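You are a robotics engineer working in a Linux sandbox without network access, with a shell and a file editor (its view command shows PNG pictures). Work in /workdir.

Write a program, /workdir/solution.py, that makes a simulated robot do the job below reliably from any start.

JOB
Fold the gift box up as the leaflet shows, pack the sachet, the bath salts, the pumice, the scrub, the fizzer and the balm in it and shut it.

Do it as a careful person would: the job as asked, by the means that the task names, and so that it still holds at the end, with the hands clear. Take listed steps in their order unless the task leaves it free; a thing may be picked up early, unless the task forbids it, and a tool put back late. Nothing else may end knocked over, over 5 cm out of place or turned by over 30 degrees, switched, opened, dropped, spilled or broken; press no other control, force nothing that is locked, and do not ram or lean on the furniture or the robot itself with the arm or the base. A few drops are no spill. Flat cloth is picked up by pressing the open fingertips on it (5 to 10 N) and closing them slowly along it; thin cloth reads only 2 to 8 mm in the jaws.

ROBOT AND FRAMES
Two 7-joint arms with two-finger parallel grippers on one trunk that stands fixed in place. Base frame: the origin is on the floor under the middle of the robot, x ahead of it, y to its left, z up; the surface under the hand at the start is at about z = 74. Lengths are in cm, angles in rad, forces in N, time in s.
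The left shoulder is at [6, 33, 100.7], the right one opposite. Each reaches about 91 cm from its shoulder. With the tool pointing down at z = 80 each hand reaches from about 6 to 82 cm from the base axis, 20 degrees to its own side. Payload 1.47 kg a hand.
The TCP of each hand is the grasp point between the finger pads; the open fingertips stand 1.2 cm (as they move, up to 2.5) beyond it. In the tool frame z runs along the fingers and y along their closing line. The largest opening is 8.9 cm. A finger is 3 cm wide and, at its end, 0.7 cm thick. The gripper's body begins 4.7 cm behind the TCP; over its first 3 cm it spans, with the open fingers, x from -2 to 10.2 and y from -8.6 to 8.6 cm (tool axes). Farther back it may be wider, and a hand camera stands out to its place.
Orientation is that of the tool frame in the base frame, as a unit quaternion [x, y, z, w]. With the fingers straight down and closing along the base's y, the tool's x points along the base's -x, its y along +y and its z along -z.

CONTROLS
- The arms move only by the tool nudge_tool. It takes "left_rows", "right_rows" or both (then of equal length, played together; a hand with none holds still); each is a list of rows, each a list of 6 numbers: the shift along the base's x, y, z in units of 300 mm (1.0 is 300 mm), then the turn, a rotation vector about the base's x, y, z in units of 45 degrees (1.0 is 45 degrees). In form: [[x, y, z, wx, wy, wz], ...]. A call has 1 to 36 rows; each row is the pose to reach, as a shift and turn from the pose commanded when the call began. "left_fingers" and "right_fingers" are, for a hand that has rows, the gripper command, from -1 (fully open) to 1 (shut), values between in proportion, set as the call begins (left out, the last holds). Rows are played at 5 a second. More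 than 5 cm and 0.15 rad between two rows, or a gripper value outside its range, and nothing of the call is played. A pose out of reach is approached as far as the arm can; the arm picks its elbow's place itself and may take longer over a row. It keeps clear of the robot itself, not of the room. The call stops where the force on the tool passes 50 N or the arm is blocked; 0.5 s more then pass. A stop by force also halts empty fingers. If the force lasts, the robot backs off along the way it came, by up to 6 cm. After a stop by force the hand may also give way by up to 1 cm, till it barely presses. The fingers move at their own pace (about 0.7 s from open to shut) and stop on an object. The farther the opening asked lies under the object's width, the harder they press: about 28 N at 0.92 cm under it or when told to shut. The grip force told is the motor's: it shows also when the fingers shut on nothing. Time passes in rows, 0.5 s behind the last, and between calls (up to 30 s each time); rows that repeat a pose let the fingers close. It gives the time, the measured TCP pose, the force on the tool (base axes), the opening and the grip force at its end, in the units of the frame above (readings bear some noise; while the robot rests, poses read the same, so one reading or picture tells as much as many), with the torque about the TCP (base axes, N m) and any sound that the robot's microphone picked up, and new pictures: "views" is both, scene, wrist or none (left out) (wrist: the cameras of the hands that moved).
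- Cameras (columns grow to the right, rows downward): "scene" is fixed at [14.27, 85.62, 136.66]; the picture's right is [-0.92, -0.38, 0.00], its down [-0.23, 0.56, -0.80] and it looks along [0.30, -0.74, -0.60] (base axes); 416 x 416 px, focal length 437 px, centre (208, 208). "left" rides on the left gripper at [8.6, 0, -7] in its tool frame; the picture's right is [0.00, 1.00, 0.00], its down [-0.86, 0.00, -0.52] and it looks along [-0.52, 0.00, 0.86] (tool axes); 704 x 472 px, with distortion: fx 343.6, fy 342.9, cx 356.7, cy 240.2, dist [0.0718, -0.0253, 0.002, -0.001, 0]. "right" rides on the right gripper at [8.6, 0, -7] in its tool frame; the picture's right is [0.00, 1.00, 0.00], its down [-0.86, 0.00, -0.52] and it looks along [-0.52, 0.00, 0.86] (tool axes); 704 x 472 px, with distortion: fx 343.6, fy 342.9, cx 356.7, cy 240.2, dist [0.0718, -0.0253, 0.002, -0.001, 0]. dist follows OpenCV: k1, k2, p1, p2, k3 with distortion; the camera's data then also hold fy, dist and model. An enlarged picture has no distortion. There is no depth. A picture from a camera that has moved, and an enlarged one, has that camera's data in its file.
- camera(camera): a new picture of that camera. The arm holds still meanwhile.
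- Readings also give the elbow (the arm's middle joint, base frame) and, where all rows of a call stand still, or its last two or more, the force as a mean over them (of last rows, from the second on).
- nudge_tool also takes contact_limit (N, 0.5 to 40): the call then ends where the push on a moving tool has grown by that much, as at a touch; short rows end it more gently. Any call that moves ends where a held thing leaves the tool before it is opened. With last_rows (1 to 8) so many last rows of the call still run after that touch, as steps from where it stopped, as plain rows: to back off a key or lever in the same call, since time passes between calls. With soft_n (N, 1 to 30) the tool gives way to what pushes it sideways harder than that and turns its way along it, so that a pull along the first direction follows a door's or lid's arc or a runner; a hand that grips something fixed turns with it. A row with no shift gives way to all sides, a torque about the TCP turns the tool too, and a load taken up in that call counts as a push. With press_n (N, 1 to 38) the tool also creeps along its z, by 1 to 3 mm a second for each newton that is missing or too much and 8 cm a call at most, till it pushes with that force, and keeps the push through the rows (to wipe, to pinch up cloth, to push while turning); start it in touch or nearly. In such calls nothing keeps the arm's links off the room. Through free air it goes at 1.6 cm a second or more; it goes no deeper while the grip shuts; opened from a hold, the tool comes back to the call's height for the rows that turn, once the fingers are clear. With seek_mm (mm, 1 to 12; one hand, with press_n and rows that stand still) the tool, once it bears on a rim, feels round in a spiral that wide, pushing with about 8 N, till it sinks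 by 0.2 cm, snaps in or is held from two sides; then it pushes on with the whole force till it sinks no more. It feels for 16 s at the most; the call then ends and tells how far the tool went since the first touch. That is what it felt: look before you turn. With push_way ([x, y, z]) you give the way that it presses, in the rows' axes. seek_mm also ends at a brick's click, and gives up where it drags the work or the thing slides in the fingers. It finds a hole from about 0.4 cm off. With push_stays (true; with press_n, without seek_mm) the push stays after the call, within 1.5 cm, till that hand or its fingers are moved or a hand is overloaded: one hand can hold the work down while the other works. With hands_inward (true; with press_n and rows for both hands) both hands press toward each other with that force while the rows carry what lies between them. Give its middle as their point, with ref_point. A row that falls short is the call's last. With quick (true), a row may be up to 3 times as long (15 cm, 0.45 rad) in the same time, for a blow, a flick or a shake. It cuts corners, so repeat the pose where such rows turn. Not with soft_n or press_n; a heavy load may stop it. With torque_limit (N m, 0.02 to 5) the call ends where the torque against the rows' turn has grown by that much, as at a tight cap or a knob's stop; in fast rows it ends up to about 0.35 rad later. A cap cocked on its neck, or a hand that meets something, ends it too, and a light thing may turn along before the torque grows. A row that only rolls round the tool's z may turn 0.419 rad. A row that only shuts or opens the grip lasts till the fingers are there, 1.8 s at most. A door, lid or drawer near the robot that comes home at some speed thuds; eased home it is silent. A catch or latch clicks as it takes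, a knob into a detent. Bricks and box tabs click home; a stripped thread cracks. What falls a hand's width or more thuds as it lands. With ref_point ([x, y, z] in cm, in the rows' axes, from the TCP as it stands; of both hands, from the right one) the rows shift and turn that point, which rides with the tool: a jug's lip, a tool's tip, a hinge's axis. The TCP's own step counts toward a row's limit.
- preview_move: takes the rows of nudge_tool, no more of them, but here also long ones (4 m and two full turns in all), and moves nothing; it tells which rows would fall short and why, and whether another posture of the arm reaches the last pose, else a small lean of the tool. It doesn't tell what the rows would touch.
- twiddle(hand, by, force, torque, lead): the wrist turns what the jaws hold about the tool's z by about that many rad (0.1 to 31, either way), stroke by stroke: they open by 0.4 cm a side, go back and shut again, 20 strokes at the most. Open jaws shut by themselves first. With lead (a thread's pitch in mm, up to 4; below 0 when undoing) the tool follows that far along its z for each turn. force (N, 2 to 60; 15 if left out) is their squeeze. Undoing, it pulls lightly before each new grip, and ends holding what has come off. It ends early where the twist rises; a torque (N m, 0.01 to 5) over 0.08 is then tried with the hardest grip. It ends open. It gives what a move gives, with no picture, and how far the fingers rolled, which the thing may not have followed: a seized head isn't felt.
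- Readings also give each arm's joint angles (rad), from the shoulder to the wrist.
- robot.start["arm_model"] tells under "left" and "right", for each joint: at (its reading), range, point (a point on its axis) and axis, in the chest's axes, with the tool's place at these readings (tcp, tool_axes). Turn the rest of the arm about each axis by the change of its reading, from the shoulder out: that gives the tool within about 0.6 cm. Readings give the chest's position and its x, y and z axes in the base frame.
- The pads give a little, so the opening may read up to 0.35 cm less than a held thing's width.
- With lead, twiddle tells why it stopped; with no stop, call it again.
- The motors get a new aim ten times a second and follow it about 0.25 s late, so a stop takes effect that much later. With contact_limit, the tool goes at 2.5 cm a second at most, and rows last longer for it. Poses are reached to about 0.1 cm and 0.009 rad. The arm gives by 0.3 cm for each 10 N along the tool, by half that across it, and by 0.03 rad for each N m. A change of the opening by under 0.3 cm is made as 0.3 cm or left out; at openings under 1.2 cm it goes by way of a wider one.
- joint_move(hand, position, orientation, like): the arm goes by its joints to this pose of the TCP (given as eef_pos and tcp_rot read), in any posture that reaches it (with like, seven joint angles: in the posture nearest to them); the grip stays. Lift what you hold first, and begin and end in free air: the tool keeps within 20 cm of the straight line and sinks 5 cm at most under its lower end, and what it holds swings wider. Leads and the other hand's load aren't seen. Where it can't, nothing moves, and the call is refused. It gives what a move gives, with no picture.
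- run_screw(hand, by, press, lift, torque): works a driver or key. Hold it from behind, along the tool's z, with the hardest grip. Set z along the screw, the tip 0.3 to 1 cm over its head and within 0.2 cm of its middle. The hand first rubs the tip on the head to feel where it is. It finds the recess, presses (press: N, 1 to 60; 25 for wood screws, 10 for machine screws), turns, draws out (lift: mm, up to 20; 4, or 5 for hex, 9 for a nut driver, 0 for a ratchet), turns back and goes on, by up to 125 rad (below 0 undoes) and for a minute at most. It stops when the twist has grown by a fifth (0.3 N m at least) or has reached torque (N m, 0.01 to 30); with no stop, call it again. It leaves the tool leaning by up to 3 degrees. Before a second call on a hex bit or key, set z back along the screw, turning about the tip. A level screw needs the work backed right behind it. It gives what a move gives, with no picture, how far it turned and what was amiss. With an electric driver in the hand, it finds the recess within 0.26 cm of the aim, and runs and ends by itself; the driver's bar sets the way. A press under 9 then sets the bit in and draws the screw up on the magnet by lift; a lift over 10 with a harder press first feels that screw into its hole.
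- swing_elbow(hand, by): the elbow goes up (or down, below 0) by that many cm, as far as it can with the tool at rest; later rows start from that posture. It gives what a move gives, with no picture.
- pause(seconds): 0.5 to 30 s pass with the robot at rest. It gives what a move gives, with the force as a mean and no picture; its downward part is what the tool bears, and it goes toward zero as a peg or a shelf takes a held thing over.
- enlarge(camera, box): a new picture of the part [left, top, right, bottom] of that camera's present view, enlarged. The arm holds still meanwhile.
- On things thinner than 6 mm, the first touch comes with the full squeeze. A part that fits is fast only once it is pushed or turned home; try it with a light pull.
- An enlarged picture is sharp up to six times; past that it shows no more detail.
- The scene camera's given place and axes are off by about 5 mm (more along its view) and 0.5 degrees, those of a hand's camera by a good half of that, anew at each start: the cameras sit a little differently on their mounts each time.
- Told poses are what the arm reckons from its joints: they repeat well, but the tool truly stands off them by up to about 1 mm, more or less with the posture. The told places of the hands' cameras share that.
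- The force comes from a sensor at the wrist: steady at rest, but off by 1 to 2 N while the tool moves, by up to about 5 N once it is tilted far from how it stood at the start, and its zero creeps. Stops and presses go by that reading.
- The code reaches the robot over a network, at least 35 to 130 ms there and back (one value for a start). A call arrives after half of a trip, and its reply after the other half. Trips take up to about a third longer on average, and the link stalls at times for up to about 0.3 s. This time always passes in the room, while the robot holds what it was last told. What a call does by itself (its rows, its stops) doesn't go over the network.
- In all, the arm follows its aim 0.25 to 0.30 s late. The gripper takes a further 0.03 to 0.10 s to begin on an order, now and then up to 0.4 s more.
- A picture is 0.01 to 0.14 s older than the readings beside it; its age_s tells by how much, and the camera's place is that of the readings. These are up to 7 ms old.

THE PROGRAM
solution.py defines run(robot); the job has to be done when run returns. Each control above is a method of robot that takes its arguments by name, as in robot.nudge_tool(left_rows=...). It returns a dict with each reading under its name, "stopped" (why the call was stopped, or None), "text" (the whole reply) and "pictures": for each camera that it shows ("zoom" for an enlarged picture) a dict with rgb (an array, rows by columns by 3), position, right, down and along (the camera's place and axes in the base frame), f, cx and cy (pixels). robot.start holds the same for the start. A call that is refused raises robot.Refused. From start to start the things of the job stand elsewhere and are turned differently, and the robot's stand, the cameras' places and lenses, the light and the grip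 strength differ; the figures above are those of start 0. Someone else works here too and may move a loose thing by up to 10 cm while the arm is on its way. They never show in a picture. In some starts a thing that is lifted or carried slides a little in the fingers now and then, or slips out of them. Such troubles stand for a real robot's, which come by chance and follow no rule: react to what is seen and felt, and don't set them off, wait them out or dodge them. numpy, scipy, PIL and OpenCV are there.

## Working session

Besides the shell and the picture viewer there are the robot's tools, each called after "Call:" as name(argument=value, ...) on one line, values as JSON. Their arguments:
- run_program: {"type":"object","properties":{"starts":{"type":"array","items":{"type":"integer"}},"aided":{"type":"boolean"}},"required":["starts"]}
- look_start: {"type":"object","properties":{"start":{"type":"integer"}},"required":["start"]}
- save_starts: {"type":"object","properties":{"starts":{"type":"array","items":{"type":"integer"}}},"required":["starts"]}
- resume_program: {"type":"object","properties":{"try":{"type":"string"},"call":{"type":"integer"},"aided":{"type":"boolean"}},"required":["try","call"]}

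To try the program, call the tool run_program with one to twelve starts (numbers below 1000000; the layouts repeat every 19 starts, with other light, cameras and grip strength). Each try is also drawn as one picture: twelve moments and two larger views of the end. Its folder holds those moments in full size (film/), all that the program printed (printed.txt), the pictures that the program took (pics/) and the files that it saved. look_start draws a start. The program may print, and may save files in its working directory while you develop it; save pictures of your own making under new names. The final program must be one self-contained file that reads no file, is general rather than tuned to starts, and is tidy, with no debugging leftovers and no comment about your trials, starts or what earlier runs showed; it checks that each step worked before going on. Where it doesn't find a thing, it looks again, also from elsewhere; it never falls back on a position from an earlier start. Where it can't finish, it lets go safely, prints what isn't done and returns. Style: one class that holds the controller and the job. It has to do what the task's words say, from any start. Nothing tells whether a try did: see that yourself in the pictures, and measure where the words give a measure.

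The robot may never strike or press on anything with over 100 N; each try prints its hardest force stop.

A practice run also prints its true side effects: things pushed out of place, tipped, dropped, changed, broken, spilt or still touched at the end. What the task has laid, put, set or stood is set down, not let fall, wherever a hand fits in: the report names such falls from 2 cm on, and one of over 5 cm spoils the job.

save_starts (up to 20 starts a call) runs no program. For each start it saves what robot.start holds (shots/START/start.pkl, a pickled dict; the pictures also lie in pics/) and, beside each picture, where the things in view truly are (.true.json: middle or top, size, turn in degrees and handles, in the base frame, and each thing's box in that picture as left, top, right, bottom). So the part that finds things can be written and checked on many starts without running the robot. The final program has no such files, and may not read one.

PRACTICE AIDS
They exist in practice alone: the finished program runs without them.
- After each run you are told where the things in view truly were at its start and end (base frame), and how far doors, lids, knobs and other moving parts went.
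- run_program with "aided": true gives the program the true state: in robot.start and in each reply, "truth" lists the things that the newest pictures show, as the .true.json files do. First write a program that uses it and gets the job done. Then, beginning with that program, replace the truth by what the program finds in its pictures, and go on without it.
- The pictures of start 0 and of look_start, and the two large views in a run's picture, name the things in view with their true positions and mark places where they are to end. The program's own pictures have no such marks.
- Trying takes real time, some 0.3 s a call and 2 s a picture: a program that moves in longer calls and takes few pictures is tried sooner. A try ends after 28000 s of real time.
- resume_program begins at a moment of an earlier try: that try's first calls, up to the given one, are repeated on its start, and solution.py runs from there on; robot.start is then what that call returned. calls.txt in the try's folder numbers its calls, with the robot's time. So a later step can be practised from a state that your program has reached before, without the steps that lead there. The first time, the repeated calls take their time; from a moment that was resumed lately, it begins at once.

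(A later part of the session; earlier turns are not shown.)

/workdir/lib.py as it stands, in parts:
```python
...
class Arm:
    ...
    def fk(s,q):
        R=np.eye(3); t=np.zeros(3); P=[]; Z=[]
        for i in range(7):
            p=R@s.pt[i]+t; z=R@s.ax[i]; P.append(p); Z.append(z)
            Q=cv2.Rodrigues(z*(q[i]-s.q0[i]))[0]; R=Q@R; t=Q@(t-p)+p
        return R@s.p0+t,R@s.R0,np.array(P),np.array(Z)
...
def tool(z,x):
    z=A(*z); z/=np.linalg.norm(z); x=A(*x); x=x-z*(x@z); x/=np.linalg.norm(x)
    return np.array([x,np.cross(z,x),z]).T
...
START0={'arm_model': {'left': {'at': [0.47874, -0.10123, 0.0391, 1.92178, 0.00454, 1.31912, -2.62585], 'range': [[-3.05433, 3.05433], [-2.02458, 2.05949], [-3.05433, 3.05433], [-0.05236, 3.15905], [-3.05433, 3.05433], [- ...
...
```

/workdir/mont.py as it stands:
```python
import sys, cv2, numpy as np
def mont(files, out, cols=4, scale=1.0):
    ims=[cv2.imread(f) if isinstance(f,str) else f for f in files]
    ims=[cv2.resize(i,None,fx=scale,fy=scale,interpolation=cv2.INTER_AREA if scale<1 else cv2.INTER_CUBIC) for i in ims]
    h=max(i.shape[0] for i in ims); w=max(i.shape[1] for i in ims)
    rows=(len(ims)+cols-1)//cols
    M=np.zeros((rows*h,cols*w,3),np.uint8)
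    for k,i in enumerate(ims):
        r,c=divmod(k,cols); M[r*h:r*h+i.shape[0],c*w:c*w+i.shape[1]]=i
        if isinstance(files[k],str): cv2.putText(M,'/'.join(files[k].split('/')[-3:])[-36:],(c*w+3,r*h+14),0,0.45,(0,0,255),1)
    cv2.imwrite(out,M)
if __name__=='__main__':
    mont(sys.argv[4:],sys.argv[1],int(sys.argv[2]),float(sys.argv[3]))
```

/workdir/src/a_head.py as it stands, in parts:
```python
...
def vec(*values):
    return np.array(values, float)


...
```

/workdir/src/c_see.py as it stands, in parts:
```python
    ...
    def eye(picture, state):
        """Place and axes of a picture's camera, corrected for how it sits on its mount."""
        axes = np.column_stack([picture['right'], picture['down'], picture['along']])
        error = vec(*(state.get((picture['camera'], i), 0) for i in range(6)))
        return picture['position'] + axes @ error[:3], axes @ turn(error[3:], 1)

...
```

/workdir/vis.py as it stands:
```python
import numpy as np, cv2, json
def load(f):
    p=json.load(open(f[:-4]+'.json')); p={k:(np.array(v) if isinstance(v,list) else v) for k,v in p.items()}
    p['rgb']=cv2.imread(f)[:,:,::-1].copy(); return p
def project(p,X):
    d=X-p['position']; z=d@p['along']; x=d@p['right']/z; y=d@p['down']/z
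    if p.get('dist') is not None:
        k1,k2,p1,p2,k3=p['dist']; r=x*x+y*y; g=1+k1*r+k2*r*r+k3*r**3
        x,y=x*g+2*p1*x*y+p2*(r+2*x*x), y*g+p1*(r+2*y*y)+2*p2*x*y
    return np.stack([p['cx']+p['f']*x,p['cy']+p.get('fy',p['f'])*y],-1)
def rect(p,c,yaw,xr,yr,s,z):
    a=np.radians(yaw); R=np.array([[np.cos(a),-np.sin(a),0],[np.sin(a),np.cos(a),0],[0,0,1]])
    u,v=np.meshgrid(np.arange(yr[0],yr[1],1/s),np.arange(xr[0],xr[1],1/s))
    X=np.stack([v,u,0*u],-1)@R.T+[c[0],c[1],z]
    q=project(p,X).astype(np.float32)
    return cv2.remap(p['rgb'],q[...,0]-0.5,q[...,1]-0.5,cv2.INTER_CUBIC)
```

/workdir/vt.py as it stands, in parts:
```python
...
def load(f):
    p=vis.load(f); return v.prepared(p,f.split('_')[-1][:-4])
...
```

Call:
run_program(starts=[18], aided=true)

```text
start 18: the program ran to its end; ended at 46 s after 26 calls; force stops 0; side effects: none; picture: runs/048_start18/film.png
truly, at the start (base frame, cm): gift box middle [42.1, 22.1, 74.1], turned 5.0 degrees; sachet middle [61.7, -12.1, 75.6], turned -85.0 degrees; gift box inside top [42.1, 22.3, 74.3], turned 5.0 degrees; bath salts middle [44.2, -20.8, 75.7], turned -94.0 degrees; pumice middle [52.9, -12.0, 75.5], turned -89.0 degrees; scrub middle [44.1, -12.2, 75.6], turned -97.0 degrees; fizzer middle [61.8, -20.8, 75.6], turned -89.0 degrees; balm middle [53.0, -20.8, 75.4], turned -79.0 degrees; gift box front wall middle [43.1, 11.6, 74.1], turned to -0.0 degrees (shut 90.0, open 0.0); gift box wall top middle [43.3, 8.9, 74.1], turned to -0.0 degrees (shut 90.0, open 0.0); gift box left side middle [30.1, 21.0, 74.1], turned to 0.0 degrees (shut 90.0, open 0.0); gift box right side middle [54.1, 23.2, 74.1], turned to 0.0 degrees (shut 90.0, open 0.0); gift box inner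 wall middle [43.6, 6.2, 74.1], turned to 0.0 degrees (shut 90.0, open 0.0); gift box back wall middle [41.1, 32.7, 74.1], turned to -0.0 degrees (shut 90.0, open 0.0); gift box left front ear middle [31.1, 10.3, 74.1], turned to -0.0 degrees (shut 90.0, open 0.0); gift box right front ear middle [55.1, 12.5, 74.1], turned to -0.0 degrees (shut 90.0, open 0.0)
truly, at the end (base frame, cm): gift box middle [41.9, 20.9, 74.2], turned 2.0 degrees; sachet middle [61.7, -12.1, 75.6], turned -85.0 degrees; gift box inside top [41.9, 21.1, 74.3], turned 2.0 degrees; bath salts middle [44.2, -20.8, 75.7], turned -94.0 degrees; pumice middle [52.9, -12.0, 75.5], turned -89.0 degrees; scrub middle [44.1, -12.2, 75.6], turned -97.0 degrees; fizzer middle [61.8, -20.8, 75.6], turned -89.0 degrees; balm middle [53.0, -20.8, 75.4], turned -79.0 degrees; gift box back wall middle [41.5, 31.5, 74.2], turned to -0.0 degrees (shut 90.0, open 0.0); gift box left back ear middle [29.4, 30.9, 74.2], turned to 0.0 degrees (shut 90.0, open 0.0); gift box lid middle [41.1, 41.5, 74.1], turned to 0.0 degrees (shut 90.0, open 0.0); gift box right back ear middle [53.5, 31.9, 74.2], turned to 0.0 degrees (shut 90.0, open 0.0); gift box left lid wing middle [30.0, 41.4, 74.2], turned to 0.0 degrees (shut 90.0, open 0.0); gift box left side middle [29.8, 20.4, 74.2], turned to 0.0 degrees (shut 90.0, open 0.0); gift box right lid wing middle [52.1, 42.2, 74.2], turned to 0.0 degrees (shut 90.0, open 0.0); gift box right side middle [53.9, 21.4, 74.2], turned to 0.0 degrees (shut 90.0, open 0.0)
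truly, parts that move: gift box front wall turns from 90 (shut) to 0 (open) degrees: -0 at the start, -0 to -0 on the way, 0 at the end; gift box wall top turns from 90 (shut) to 0 (open) degrees: -0 at the start, -0 to -0 on the way, -0 at the end; gift box left side turns from 90 (shut) to 0 (open) degrees: 0 at the start, 0 to 0 on the way, 0 at the end; gift box right side turns from 90 (shut) to 0 (open) degrees: 0 at the start, 0 to 0 on the way, 0 at the end; gift box inner wall turns from 90 (shut) to 0 (open) degrees: 0 at the start, 0 to 0 on the way, -0 at the end; gift box back wall turns from 90 (shut) to 0 (open) degrees: -0 at the start, -0 to -0 on the way, -0 at the end; gift box left front ear turns from 90 (shut) to 0 (open) degrees: -0 at the start, -0 to -0 on the way, 0 at the end; gift box right front ear turns from 90 (shut) to 0 (open) degrees: -0 at the start, -0 to -0 on the way, -0 at the end
laying the blank square: stopped in row 5 (right hand): the arm was blocked (forearm on something outside); the commanded pose is now the measured one
ile "solution.py", line 855, in ensure
    self.inspect()
    ~~~~~~~~~~~~^^
  File "solution.py", line 466, in inspect
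    self.park(hand)
    ~~~~~~~~~^^^^^^
  File "solution.py", line 242, in park
    self.travel(hand, pose, self.clearance(hand))
    ~~~~~~~~~~~^^^^^^^^^^^^^^^^^^^^^^^^^^^^^^^^^^
  File "solution.py", line 201, in travel
    self.move(hand, [(up, first), (over, rot)], opening, step=4, hold=0)
    ~~~~~~~~~^^^^^^^^^^^^^^^^^^^^^^^^^^^^^^^^^^^^^^^^^^^^^^^^^^^^^^^^^^^
  File "solution.py", line 172, in move
    raise RuntimeError(stopped)
RuntimeError: stopped in row 5 (right hand): the arm was blocked (forearm on something outside); the commanded pose is now the measured one
```

```bash
cd /workdir && cut -c1-170 runs/048_start18/log.txt | head -40; ls runs/048_start18/pics | head -30
```

```text
1 t6    . survey r [-11.09 -30.37  31.55] [ 1.2 -0.8 -1.2] 8.88 [ 1.2 -0.9 -0.3  2.6 -0.6  1.   0.7]
2 t10    . survey l [-1.2  14.15 37.5 ] [0.1 0.3 1.2] 8.88 [-0.1 -0.9 -0.   2.5  0.1  1.1 -0.1]
5 t12    . survey l [ 3.62  1.64 33.46] [0.  0.4 1.3] 8.88 [-0.1 -0.7  0.3  2.5  0.1  0.8  0.1]
6 t12 survey 41.70 21.75 5.3 e(-0.4 -0.3 0.3)
6 t12 spot [41. 20.]
6 t12 == laying the blank square
7 t17    . travel l [-0.03  5.02 11.55] [0.1 0.1 0.2] 8.01 [-0.1 -0.3  0.3  2.6  0.1  0.8  0.2]
8 t18    . travel l [-0.05  5.04  9.07] [0.6 0.1 0.2] 8.01 [-0.1 -0.2  0.3  2.6  0.1  0.7  0.2]
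9 t18 look0 l 74/94 41.68 21.77 5.3 e(-0.4 -0.3 0.3)
10 t20    . hold l [-0.08  4.97 -0.28] [0.2 0.1 0.3] 8.01 [-0.1  0.1  0.3  2.7 -0.1  0.4  0.3]
11 t22    . press l [ 0.01  4.98 -0.66] [-3.1  0.2  7.5] 8.12 [-0.1  0.1  0.3  2.7 -0.1  0.4  0.3]
12 t23    . press l [ 0.05  4.96 -0.7 ] [-3.8  0.7 11.6] 8.2 [-0.1  0.1  0.3  2.7 -0.1  0.4  0.3]
13 t26    . press l [ 0.24  5.22 -0.71] [-1.1  4.9 11.5] 8.15 [-0.1  0.1  0.3  2.6 -0.1  0.4  0.3]
14 t27 STOP stopped in row 3 (left hand): the held thing left the tool; the commanded pose is now the measured one
14 t27    . lay_blank l [-0.12  5.01  2.32] [ 0.   0.1 -0.2] 7.92 [-0.1 -0.   0.4  2.7 -0.   0.5  0.2]
15 t29    . travel l [-0.93 11.01 20.64] [0.5 0.3 0.6] 7.92 [-0.1 -0.7  0.2  2.7  0.1  0.9 -0. ]
16 t30    . travel l [-0.92 11.   20.64] [ 0.2 -0.1  0.6] 7.92 [-0.1 -0.7  0.2  2.7  0.1  0.9 -0. ]
17 t32 STOP stopped in row 5 (right hand): the arm was blocked (forearm on something outside); the commanded pose is now t
17 t32    . travel r [ -3.78 -24.93  25.66] [ 1.3 -0.4 -1. ] 8.88 [ 1.2 -0.7 -0.5  2.7 -0.6  0.5  0.5]
18 t34    . jaws l [-0.99 11.   20.58] [-0.   0.2  0.7] 8.88 [-0.1 -0.7  0.2  2.7  0.1  0.9 -0. ]
19 t35    . shift l [-2.04 11.01 24.42] [0.3 0.4 0.7] 8.88 [-0.1 -0.8  0.2  2.6  0.1  1.  -0. ]
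20 t37    . let_go l [-2.01 11.02 32.4 ] [0.3 0.3 0.6] 8.88 [-0.1 -0.8  0.1  2.4  0.1  1.2 -0. ]
21 t38    . jaws r [ -3.78 -24.94  25.66] [ 1.3 -0.5 -0.9] 8.88 [ 1.2 -0.7 -0.5  2.7 -0.6  0.5  0.5]
22 t39    . shift r [ -5.6  -26.56  28.87] [ 1.8 -0.5 -1.1] 8.88 [ 1.2 -0.9 -0.4  2.7 -0.6  0.7  0.5]
23 t41    . let_go r [ -5.56 -26.5   36.91] [ 1.3 -0.5 -1.2] 8.88 [ 1.2 -0.9 -0.4  2.5 -0.5  0.9  0.4]
24 t43    . travel l [-0.82 10.99 20.68] [0.2 0.3 0.8] 8.88 [-0.1 -0.7  0.2  2.7  0.1  0.9 -0. ]
25 t44    . travel l [-0.9  10.98 20.7 ] [0.4 0.2 0.3] 8.88 [-0.1 -0.7  0.2  2.7  0.1  0.9 -0. ]
26 t46 STOP stopped in row 5 (right hand): the arm was blocked (forearm on something outside); the commanded pose is now t
26 t46    . travel r [ -3.31 -23.97  29.79] [ 1.7 -0.6 -1.1] 8.88 [ 1.2 -0.8 -0.5  2.6 -0.5  0.5  0.3]
26 t46 ile "solution.py", line 855, in ensure
    self.inspect()
    ~~~~~~~~~~~~^^
  File "solution.py", line 466, in inspect
    self.park(hand)
    ~~~~~~~~~^^^^^^
  File "solution.py", line 242, in park
    self.travel(hand, pose, self.clearance(hand))
    ~~~~~~~~~~~^^^^^^^^^^^^^^^^^^^^^^^^^^^^^^^^^^
  File "solution.py", line 201, in travel
    self.move(hand, [(up, first), (over, rot)], opening, step=4, hold=0)
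000_left.json
000_left.png
000_right.json
000_right.png
000_scene.json
000_scene.png
004_left.json
004_left.png
005_right.json
005_right.png
008_left.json
008_left.png
012_left.json
012_left.png
```

View /workdir/runs/048_start18/film.png

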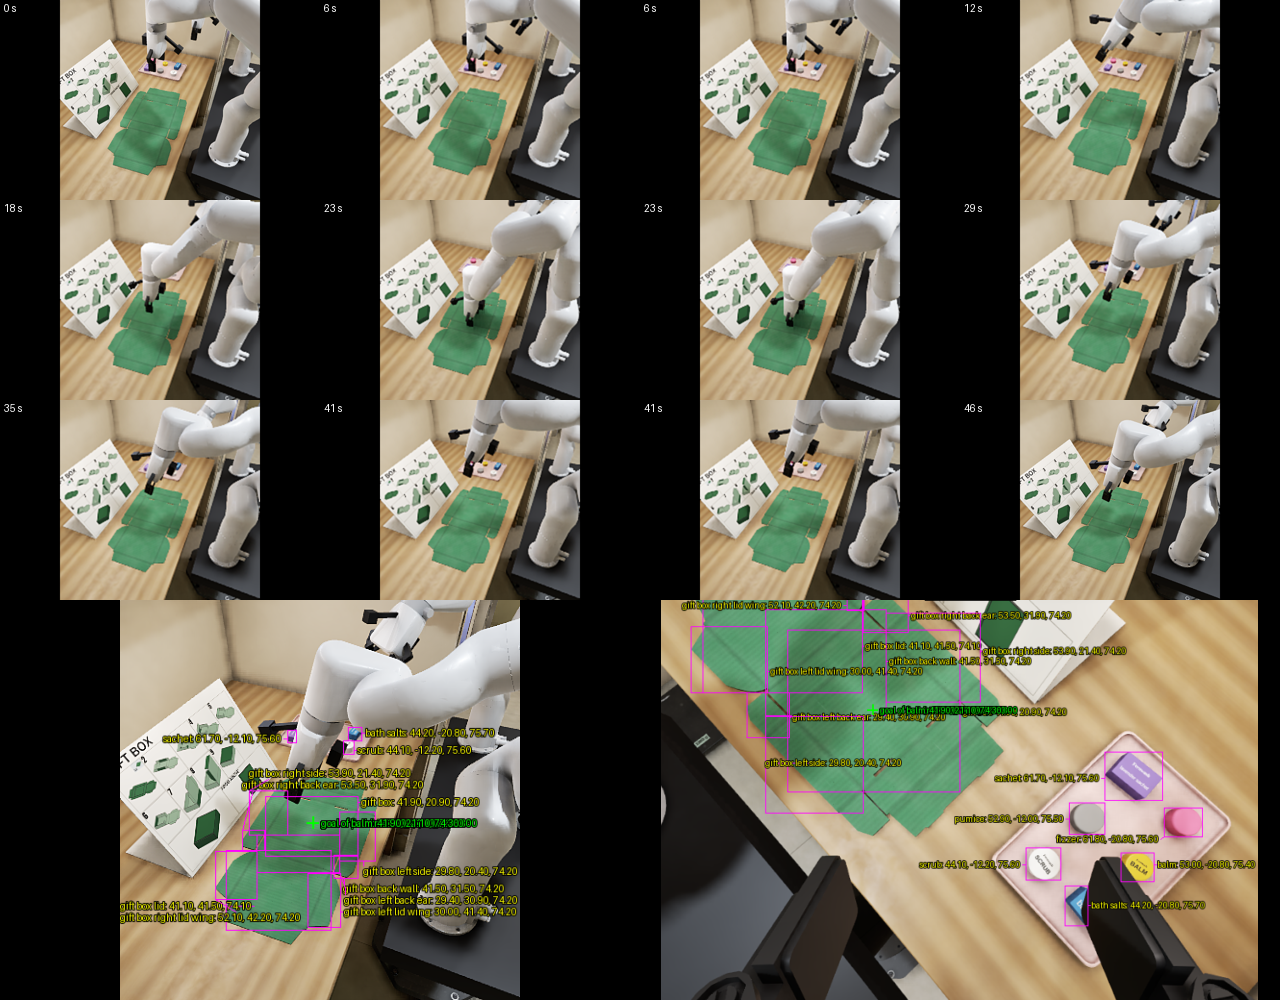

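```bash
cd /workdir && python3 - <<'E'
exec(open('lib.py').read())
import pickle
a=Arm(START0,'right')
for q in ([1.2,-0.7,-0.5,2.7,-0.6,0.5,0.5],[1.2,-0.8,-0.5,2.6,-0.5,0.5,0.3],[1.2,-0.9,-0.3,2.6,-0.6,1.,0.7],[1.2,-0.9,-0.4,2.7,-0.6,0.7,0.5]):
    p,R,P,Z=a.fk(q); print(p,P[3],P[5])
for s in range(19):
    d=pickle.load(open(f'shots/{s}/start.pkl','rb')); print(s,d['right_eef_pos'],d['right_elbow'],d['left_eef_pos'],d['left_elbow'],d['pictures']['scene']['position'])
E
python3 mont.py v/a.png 5 0.9 $(for s in 18 0 7 12 14 11 17 5 8 2; do echo shots/$s/pics/000_scene.png; done)
```

```text
[ 36.75  -5.79 101.3 ] [  2.78 -48.22 126.08] [ 24.18 -21.83 117.16]
[ 38.82  -5.8  110.22] [  1.89 -50.51 124.42] [ 24.73 -23.93 122.05]
[ 33.15 -10.76 106.96] [  0.26 -52.04 122.84] [ 19.38 -22.68 125.27]
[ 33.88  -7.51 105.71] [  0.68 -52.33 122.7 ] [ 20.88 -23.64 121.13]
0 [29.93, -35.32, 104.8] [-1.03, -9.2, 117.21] [51.78, -0.27, 102.86] [18.7, 26.72, 126.89] [ 14.27  85.62 136.66]
1 [48.08, -22.63, 100.24] [8.8, -38.39, 129.89] [43.73, 15.08, 102.8] [5.89, 34.62, 130.41] [ 45.    78.28 157.82]
2 [38.86, -25.13, 108.27] [5.11, -49.9, 125.22] [48.54, 12.32, 103.02] [10.19, 30.9, 130.1] [  5.53   0.21 208.79]
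3 [42.39, -18.47, 108.23] [8.82, -44.31, 128.11] [50.02, 16.7, 98.15] [10.7, 31.3, 130.01] [ 28.46  10.97 185.12]
4 [40.68, -22.12, 108.26] [7.01, -47.5, 126.7] [38.48, 7.4, 105.7] [5.5, 34.5, 130.4] [ 27.32  23.16 182.39]
5 [39.94, -23.4, 108.24] [6.18, -48.5, 126.1] [38.79, 5.37, 108.29] [6.0, 32.71, 130.5] [ -3.4   76.47 143.88]
6 [47.17, -21.86, 98.68] [9.52, -40.9, 129.2] [43.81, 14.92, 100.1] [8.99, 39.1, 129.72] [ 12.2   32.22 213.95]
7 [40.34, -35.01, 106.23] [1.7, -17.71, 125.89] [46.22, -2.23, 100.72] [15.08, 26.9, 128.41] [  4.58 103.12 153.89]
8 [40.87, -21.71, 105.97] [6.9, -47.19, 126.8] [37.7, 10.63, 107.15] [3.58, 36.3, 130.19] [ 47.45  14.09 182.9 ]
9 [39.99, -23.27, 105.06] [6.02, -48.69, 126.01] [43.46, 15.94, 99.18] [5.8, 34.7, 130.39] [ 13.47   5.98 173.23]
10 [43.32, -31.21, 104.78] [2.99, -17.61, 125.97] [45.34, 9.24, 97.66] [9.51, 30.81, 130.18] [ 26.83  -9.4  181.75]
11 [50.21, -38.67, 99.41] [11.32, -21.6, 127.73] [45.08, 10.61, 104.73] [7.91, 31.77, 130.42] [  2.24  70.12 149.3 ]
12 [38.12, -86.42, 102.41] [8.51, -57.97, 116.7] [46.26, 1.17, 104.0] [13.09, 28.08, 129.2] [ -1.21  81.32 138.68]
13 [48.18, -20.64, 98.2] [9.6, -37.08, 130.01] [45.14, 10.21, 100.28] [8.49, 31.4, 130.31] [ 33.23  16.45 181.81]
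14 [31.97, -41.39, 98.62] [-2.72, -16.41, 123.9] [46.28, 0.96, 101.41] [13.5, 28.18, 129.1] [  2.24 -14.29 175.93]
15 [47.1, -25.19, 102.11] [7.39, -40.6, 129.4] [45.44, 8.66, 100.09] [9.4, 30.79, 130.21] [ 28.27  -2.26 176.74]
16 [41.73, -20.04, 108.22] [7.8, -45.28, 127.71] [41.31, 21.0, 104.09] [2.12, 37.89, 129.81] [ 36.24  46.47 176.9 ]
17 [44.24, -39.32, 108.23] [6.02, -21.1, 128.0] [46.25, -0.52, 105.88] [14.1, 27.6, 128.8] [  2.6   76.05 135.29]
18 [34.48, -18.64, 100.34] [1.69, -45.91, 127.18] [42.26, 18.87, 101.93] [3.61, 36.69, 130.1] [ 14.76  83.16 146.52]
```

View /workdir/v/a.png

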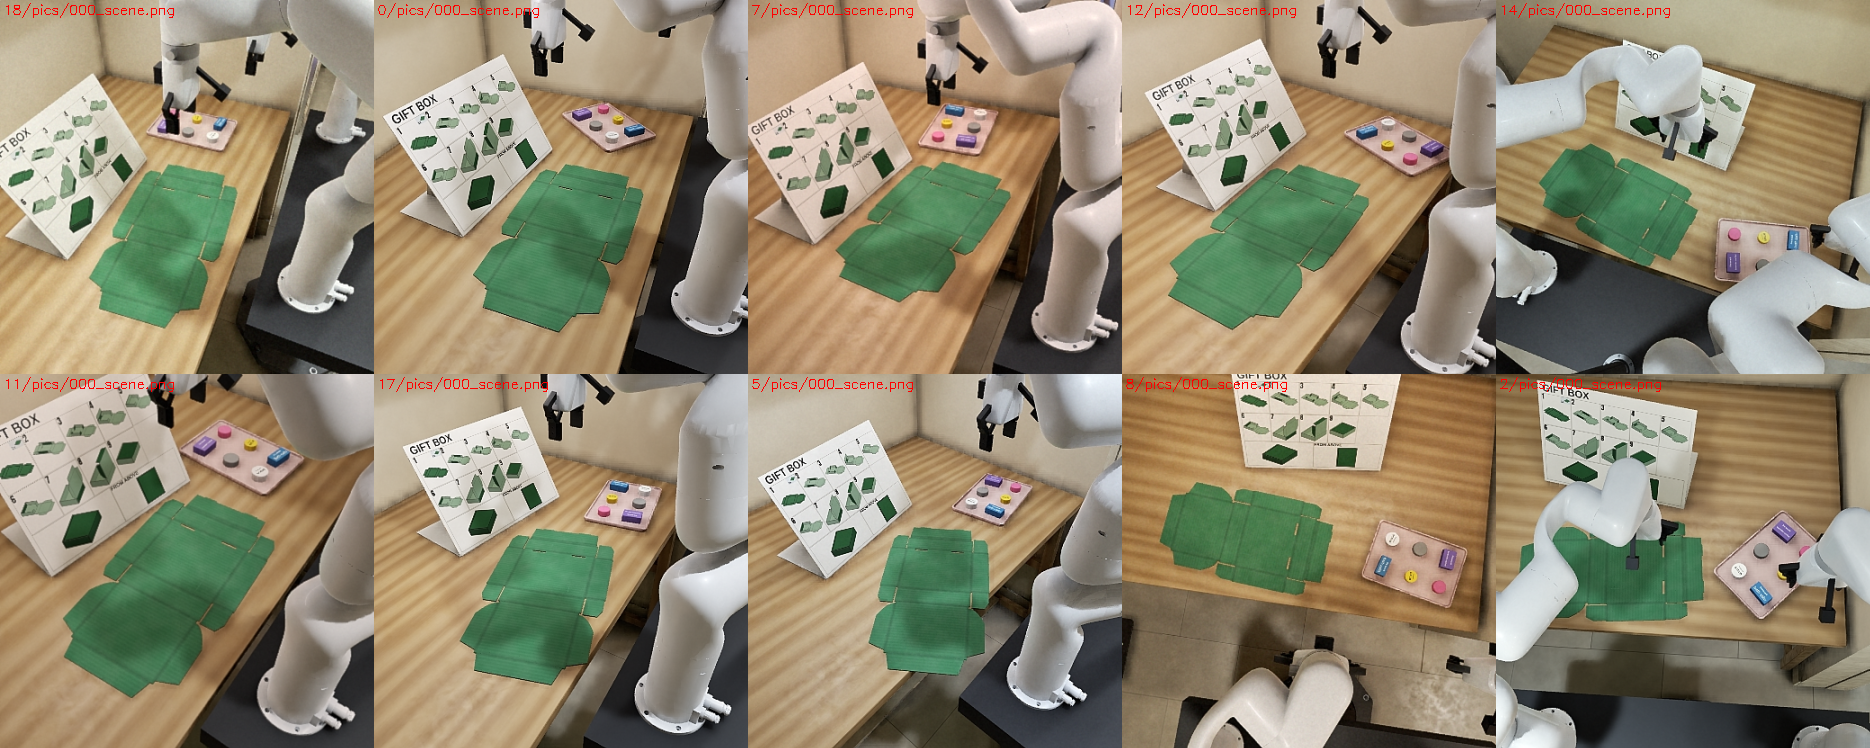

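```bash
cd /workdir && python3 - <<'E'
import json,glob,numpy as np
edge=[18,47,28,38,33,27,38,22,47,33,28,17.5,21,35,18.7,33,38,22.5,23]
for s in range(19):
    T={}
    for f in glob.glob(f'shots/{s}/pics/*.true.json'):
        d=json.load(open(f))
        for t in (d if isinstance(d,list) else d['things']): T[t['name']]=t
    o=[]
    for n in ('sachet','bath salts','pumice','scrub','fizzer','balm'):
        if n in T:
            x,y,_=T[n]['centre']; o.append((np.hypot(x-6,y-33),x,y,np.degrees(np.arctan2(y+33,x-6))))
    print(s,edge[s],' '.join(f'({x:.0f},{y:.0f})L{d:.0f}h{h:.0f}' for d,x,y,h in sorted(o)))
E
```

```text
0 18 (39,-19)L61h23 (34,-25)L65h15 (46,-24)L70h12 (41,-31)L73h3 (53,-30)L78h4 (48,-36)L81h-5
1 47 (63,-6)L69h26 (59,-13)L70h20 (70,-10)L78h19 (66,-18)L79h14 (78,-14)L86h14 (74,-22)L87h9
2 28 (51,-12)L64h25 (45,-18)L65h20 (58,-18)L73h16 (51,-25)L73h10 (64,-25)L82h8 (58,-31)L82h2
3 38 (56,-4)L62h30 (52,-13)L65h24 (49,-21)L69h16 (64,-7)L70h24 (61,-16)L73h18 (57,-24)L77h10
4 33 (40,-22)L65h18 (48,-18)L66h20 (56,-14)L68h21 (44,-30)L73h5 (52,-25)L74h9 (60,-21)L76h12
5 27 (47,-12)L60h28 (55,-10)L65h25 (48,-20)L68h17 (57,-19)L73h15 (49,-29)L76h5 (58,-28)L80h6
6 38 (48,-10)L59h29 (46,-18)L65h20 (56,-11)L67h24 (55,-20)L72h15 (65,-13)L75h19 (63,-21)L79h12
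7 22 (46,-23)L69h14 (55,-22)L74h13 (47,-32)L77h2 (56,-31)L81h2 (48,-40)L84h-10 (56,-40)L88h-8
8 47 (63,-6)L69h25 (61,-14)L73h18 (72,-8)L77h21 (60,-23)L78h10 (70,-16)L81h15 (68,-25)L85h7
9 33 (53,-11)L64h25 (52,-19)L69h17 (62,-12)L72h21 (60,-21)L76h13 (70,-14)L80h17 (69,-22)L84h10
10 28 (42,-18)L62h23 (49,-13)L63h25 (47,-25)L71h11 (54,-20)L71h15 (52,-32)L80h1 (59,-27)L80h6
11 17.5 (40,-14)L58h29 (48,-15)L64h23 (39,-23)L65h17 (47,-24)L70h12 (57,-16)L71h18 (56,-25)L77h9
12 21 (33,-15)L55h33 (30,-24)L62h21 (41,-18)L62h22 (38,-27)L68h11 (50,-21)L70h15 (47,-30)L75h5
13 35 (58,-7)L66h26 (56,-16)L70h19 (66,-9)L74h22 (54,-24)L75h10 (65,-18)L77h15 (63,-26)L82h7
14 18.7 (27,-21)L58h30 (35,-19)L60h25 (28,-30)L67h8 (37,-28)L68h9 (30,-38)L75h-12 (39,-36)L77h-6
15 33 (48,-11)L60h28 (44,-18)L64h21 (56,-15)L69h20 (52,-22)L72h13 (63,-19)L77h14 (60,-26)L80h7
16 38 (58,-6)L65h27 (59,-14)L71h19 (67,-5)L72h24 (59,-23)L77h10 (67,-14)L77h17 (68,-23)L83h9
17 22.5 (35,-20)L61h24 (43,-19)L64h20 (36,-29)L69h7 (45,-28)L72h8 (37,-38)L78h-9 (46,-37)L80h-5
18 23 (44,-12)L59h29 (53,-12)L65h24 (44,-21)L66h18 (53,-21)L71h15 (62,-12)L72h21 (62,-21)L78h12
```

```bash
cd /workdir && cat > t2.py <<'E'
from vt import *
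ns={}; exec(open('lib.py').read(),ns); Arm=ns['Arm']; a=Arm(ns['START0'],'right')
def nearest(p,R,like):
    q=np.array(like,float)
    for it in range(120):
        pp,RR,P,Z=a.fk(q); e=np.r_[(p-pp)/30,cv2.Rodrigues(R@RR.T)[0].ravel()]
        J=np.r_[np.cross(Z,pp-P).T/30,Z.T]; Ji=J.T@np.linalg.inv(J@J.T+1e-4*np.eye(6)); g=(like-q)*0.3*(it<100)
        d=Ji@e+g-Ji@(J@g); q=np.clip(q+d*min(1,0.3/abs(d).max()),a.lim[:,0]+.05,a.lim[:,1]-.05)
    pp,RR,P,Z=a.fk(q); b=P[3]+0.65*(P[5]-P[3]); side=-Z[5] if Z[5][1]>0 else Z[5]
    return q,np.linalg.norm(p-pp),P[3],b+10*side
for like in ([0,0,0,1.7,0,1.3],[1.0,0.8,-1.3,1.8,0.7,1.3],[1.2,1.0,-1.5,1.8,0.9,1.3]):
  print(like)
  for x,y,z in ((27,-21,77),(30,-38,77),(44,-21,77),(56,-40,77),(62,-21,77),(74,-22,77),(45,-5,97),(45,-20,100),(42,14,78),(58,14,78)):
    h=math.atan2(y+33,x-6); R=tool(math.degrees(h)); L=np.array(like+[0.0]); L[0]+=h
    q,e,E,b=nearest(vec(x,y,z),R,L); print((x,y,z),q,round(e,1),E.round(0),b.round(0))
E
python3 t2.py; python3 mont.py v/a.png 3 0.8 shots/12/pics/000_right.png shots/0/pics/000_right.png shots/18/pics/000_right.png shots/8/pics/000_right.png shots/2/pics/000_right.png shots/14/pics/000_right.png
```

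```text
[0, 0, 0, 1.7, 0, 1.3]
(27, -21, 77) [ 0.52 -0.31  0.    3.05  0.    0.4   0.  ] 0.0 [  3. -35. 130.] [ 19. -37. 112.]
(30, -38, 77) [-0.21 -0.3   0.    3.04  0.    0.4   0.  ] 0.0 [  3. -32. 130.] [ 14. -45. 112.]
(44, -21, 77) [ 0.31  0.16  0.    2.51 -0.    0.47  0.  ] 0.0 [ 15. -30. 129.] [ 32. -35. 111.]
(56, -40, 77) [-0.14  0.42 -0.    2.1  -0.    0.61  0.  ] 0.0 [ 23. -35. 125.] [ 38. -48. 110.]
(62, -21, 77) [ 0.21  0.6  -0.    1.8  -0.    0.74  0.  ] 0.0 [ 26. -29. 122.] [ 47. -34. 109.]
(74, -22, 77) [ 0.16  1.01 -0.    1.07 -0.    1.06  0.  ] 0.0 [ 33. -29. 112.] [ 56. -35. 105.]
(45, -5, 97) [ 0.62  0.03  0.    1.99 -0.    1.11  0.  ] 0.0 [ 11. -29. 130.] [ 35. -25. 125.]
(45, -20, 100) [ 0.32 -0.22  0.    2.17 -0.    1.18  0.  ] 0.0 [  5. -33. 130.] [ 29. -36. 127.]
(42, 14, 78) [ 0.92  0.64 -0.    1.71 -0.    0.8   0.  ] 0.0 [ 19. -16. 121.] [ 39.  -6. 109.]
(58, 14, 78) [ 0.74  1.07 -0.    0.94 -0.    1.13  0.  ] 0.0 [ 27. -14. 110.] [ 50.  -7. 105.]
[1.0, 0.8, -1.3, 1.8, 0.7, 1.3]
(27, -21, 77) [ 2.58  0.96 -1.72  2.94  1.28  1.01 -0.84] 0.0 [-11. -16. 118.] [  6. -27. 107.]
(30, -38, 77) [ 1.84  0.95 -1.72  2.93  1.28  1.   -0.85] 0.0 [  5.  -9. 118.] [ 10. -29. 108.]
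(44, -21, 77) [ 1.6   0.54 -1.23  2.45  0.87  0.69 -0.62] 0.0 [ 11. -16. 125.] [ 24. -27. 110.]
(56, -40, 77) [ 0.84  0.79 -1.06  2.04  0.92  0.89 -0.61] 0.0 [ 25. -19. 120.] [ 35. -37. 108.]
(62, -21, 77) [ 1.02  0.93 -1.    1.74  0.92  1.01 -0.55] 0.0 [ 23. -14. 116.] [ 40. -26. 107.]
(74, -22, 77) [ 0.61  1.23 -0.93  1.02  0.92  1.26 -0.35] 0.0 [ 32. -20. 108.] [ 53. -30. 104.]
(45, -5, 97) [ 2.01  0.57 -1.62  1.96  0.59  1.27 -0.44] 0.0 [  4. -17. 126.] [ 28. -20. 123.]
(45, -20, 100) [ 1.97  0.79 -2.    2.12  0.71  1.46 -0.6 ] 0.0 [  3. -13. 123.] [ 23. -26. 124.]
(42, 14, 78) [ 1.68  0.96 -1.    1.65  0.91  1.06 -0.52] 0.0 [  8.  -7. 115.] [ 29.  -4. 107.]
(58, 14, 78) [ 1.12  1.26 -0.93  0.89  0.91  1.32 -0.31] 0.0 [ 22.  -9. 107.] [ 45.  -5. 104.]
[1.2, 1.0, -1.5, 1.8, 0.9, 1.3]
(27, -21, 77) [ 2.56  1.05 -1.7   2.93  1.33  1.09 -0.87] 0.0 [-12. -15. 116.] [  5. -27. 107.]
(30, -38, 77) [ 1.82  1.05 -1.7   2.92  1.33  1.09 -0.87] 0.0 [  5.  -7. 116.] [ 10. -28. 107.]
(44, -21, 77) [ 1.72  0.86 -1.38  2.41  1.16  0.95 -0.8 ] 0.0 [  8. -10. 119.] [ 22. -23. 108.]
(56, -40, 77) [ 0.95  0.99 -1.24  2.02  1.13  1.07 -0.71] 0.0 [ 25. -15. 115.] [ 34. -34. 106.]
(62, -21, 77) [ 1.11  1.1  -1.18  1.72  1.12  1.16 -0.63] 0.0 [ 22. -11. 112.] [ 40. -25. 105.]
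(74, -22, 77) [ 0.66  1.32 -1.13  1.    1.11  1.35 -0.4 ] 0.0 [ 32. -19. 106.] [ 52. -29. 103.]
(45, -5, 97) [ 1.98  0.74 -1.69  1.94  0.75  1.37 -0.55] 0.0 [  3. -13. 123.] [ 26. -18. 122.]
(45, -20, 100) [ 1.93  0.85 -2.    2.11  0.76  1.5  -0.64] 0.0 [  3. -12. 122.] [ 23. -25. 124.]
(42, 14, 78) [ 1.77  1.11 -1.18  1.63  1.1   1.2  -0.6 ] 0.0 [  5.  -5. 112.] [ 28.  -4. 106.]
(58, 14, 78) [ 1.17  1.34 -1.13  0.88  1.11  1.4  -0.35] 0.0 [ 22.  -8. 105.] [ 44.  -5. 104.]/workdir/t2.py:8: RuntimeWarning: divide by zero encountered in scalar divide
  d=Ji@e+g-Ji@(J@g); q=np.clip(q+d*min(1,0.3/abs(d).max()),a.lim[:,0]+.05,a.lim[:,1]-.05)
```

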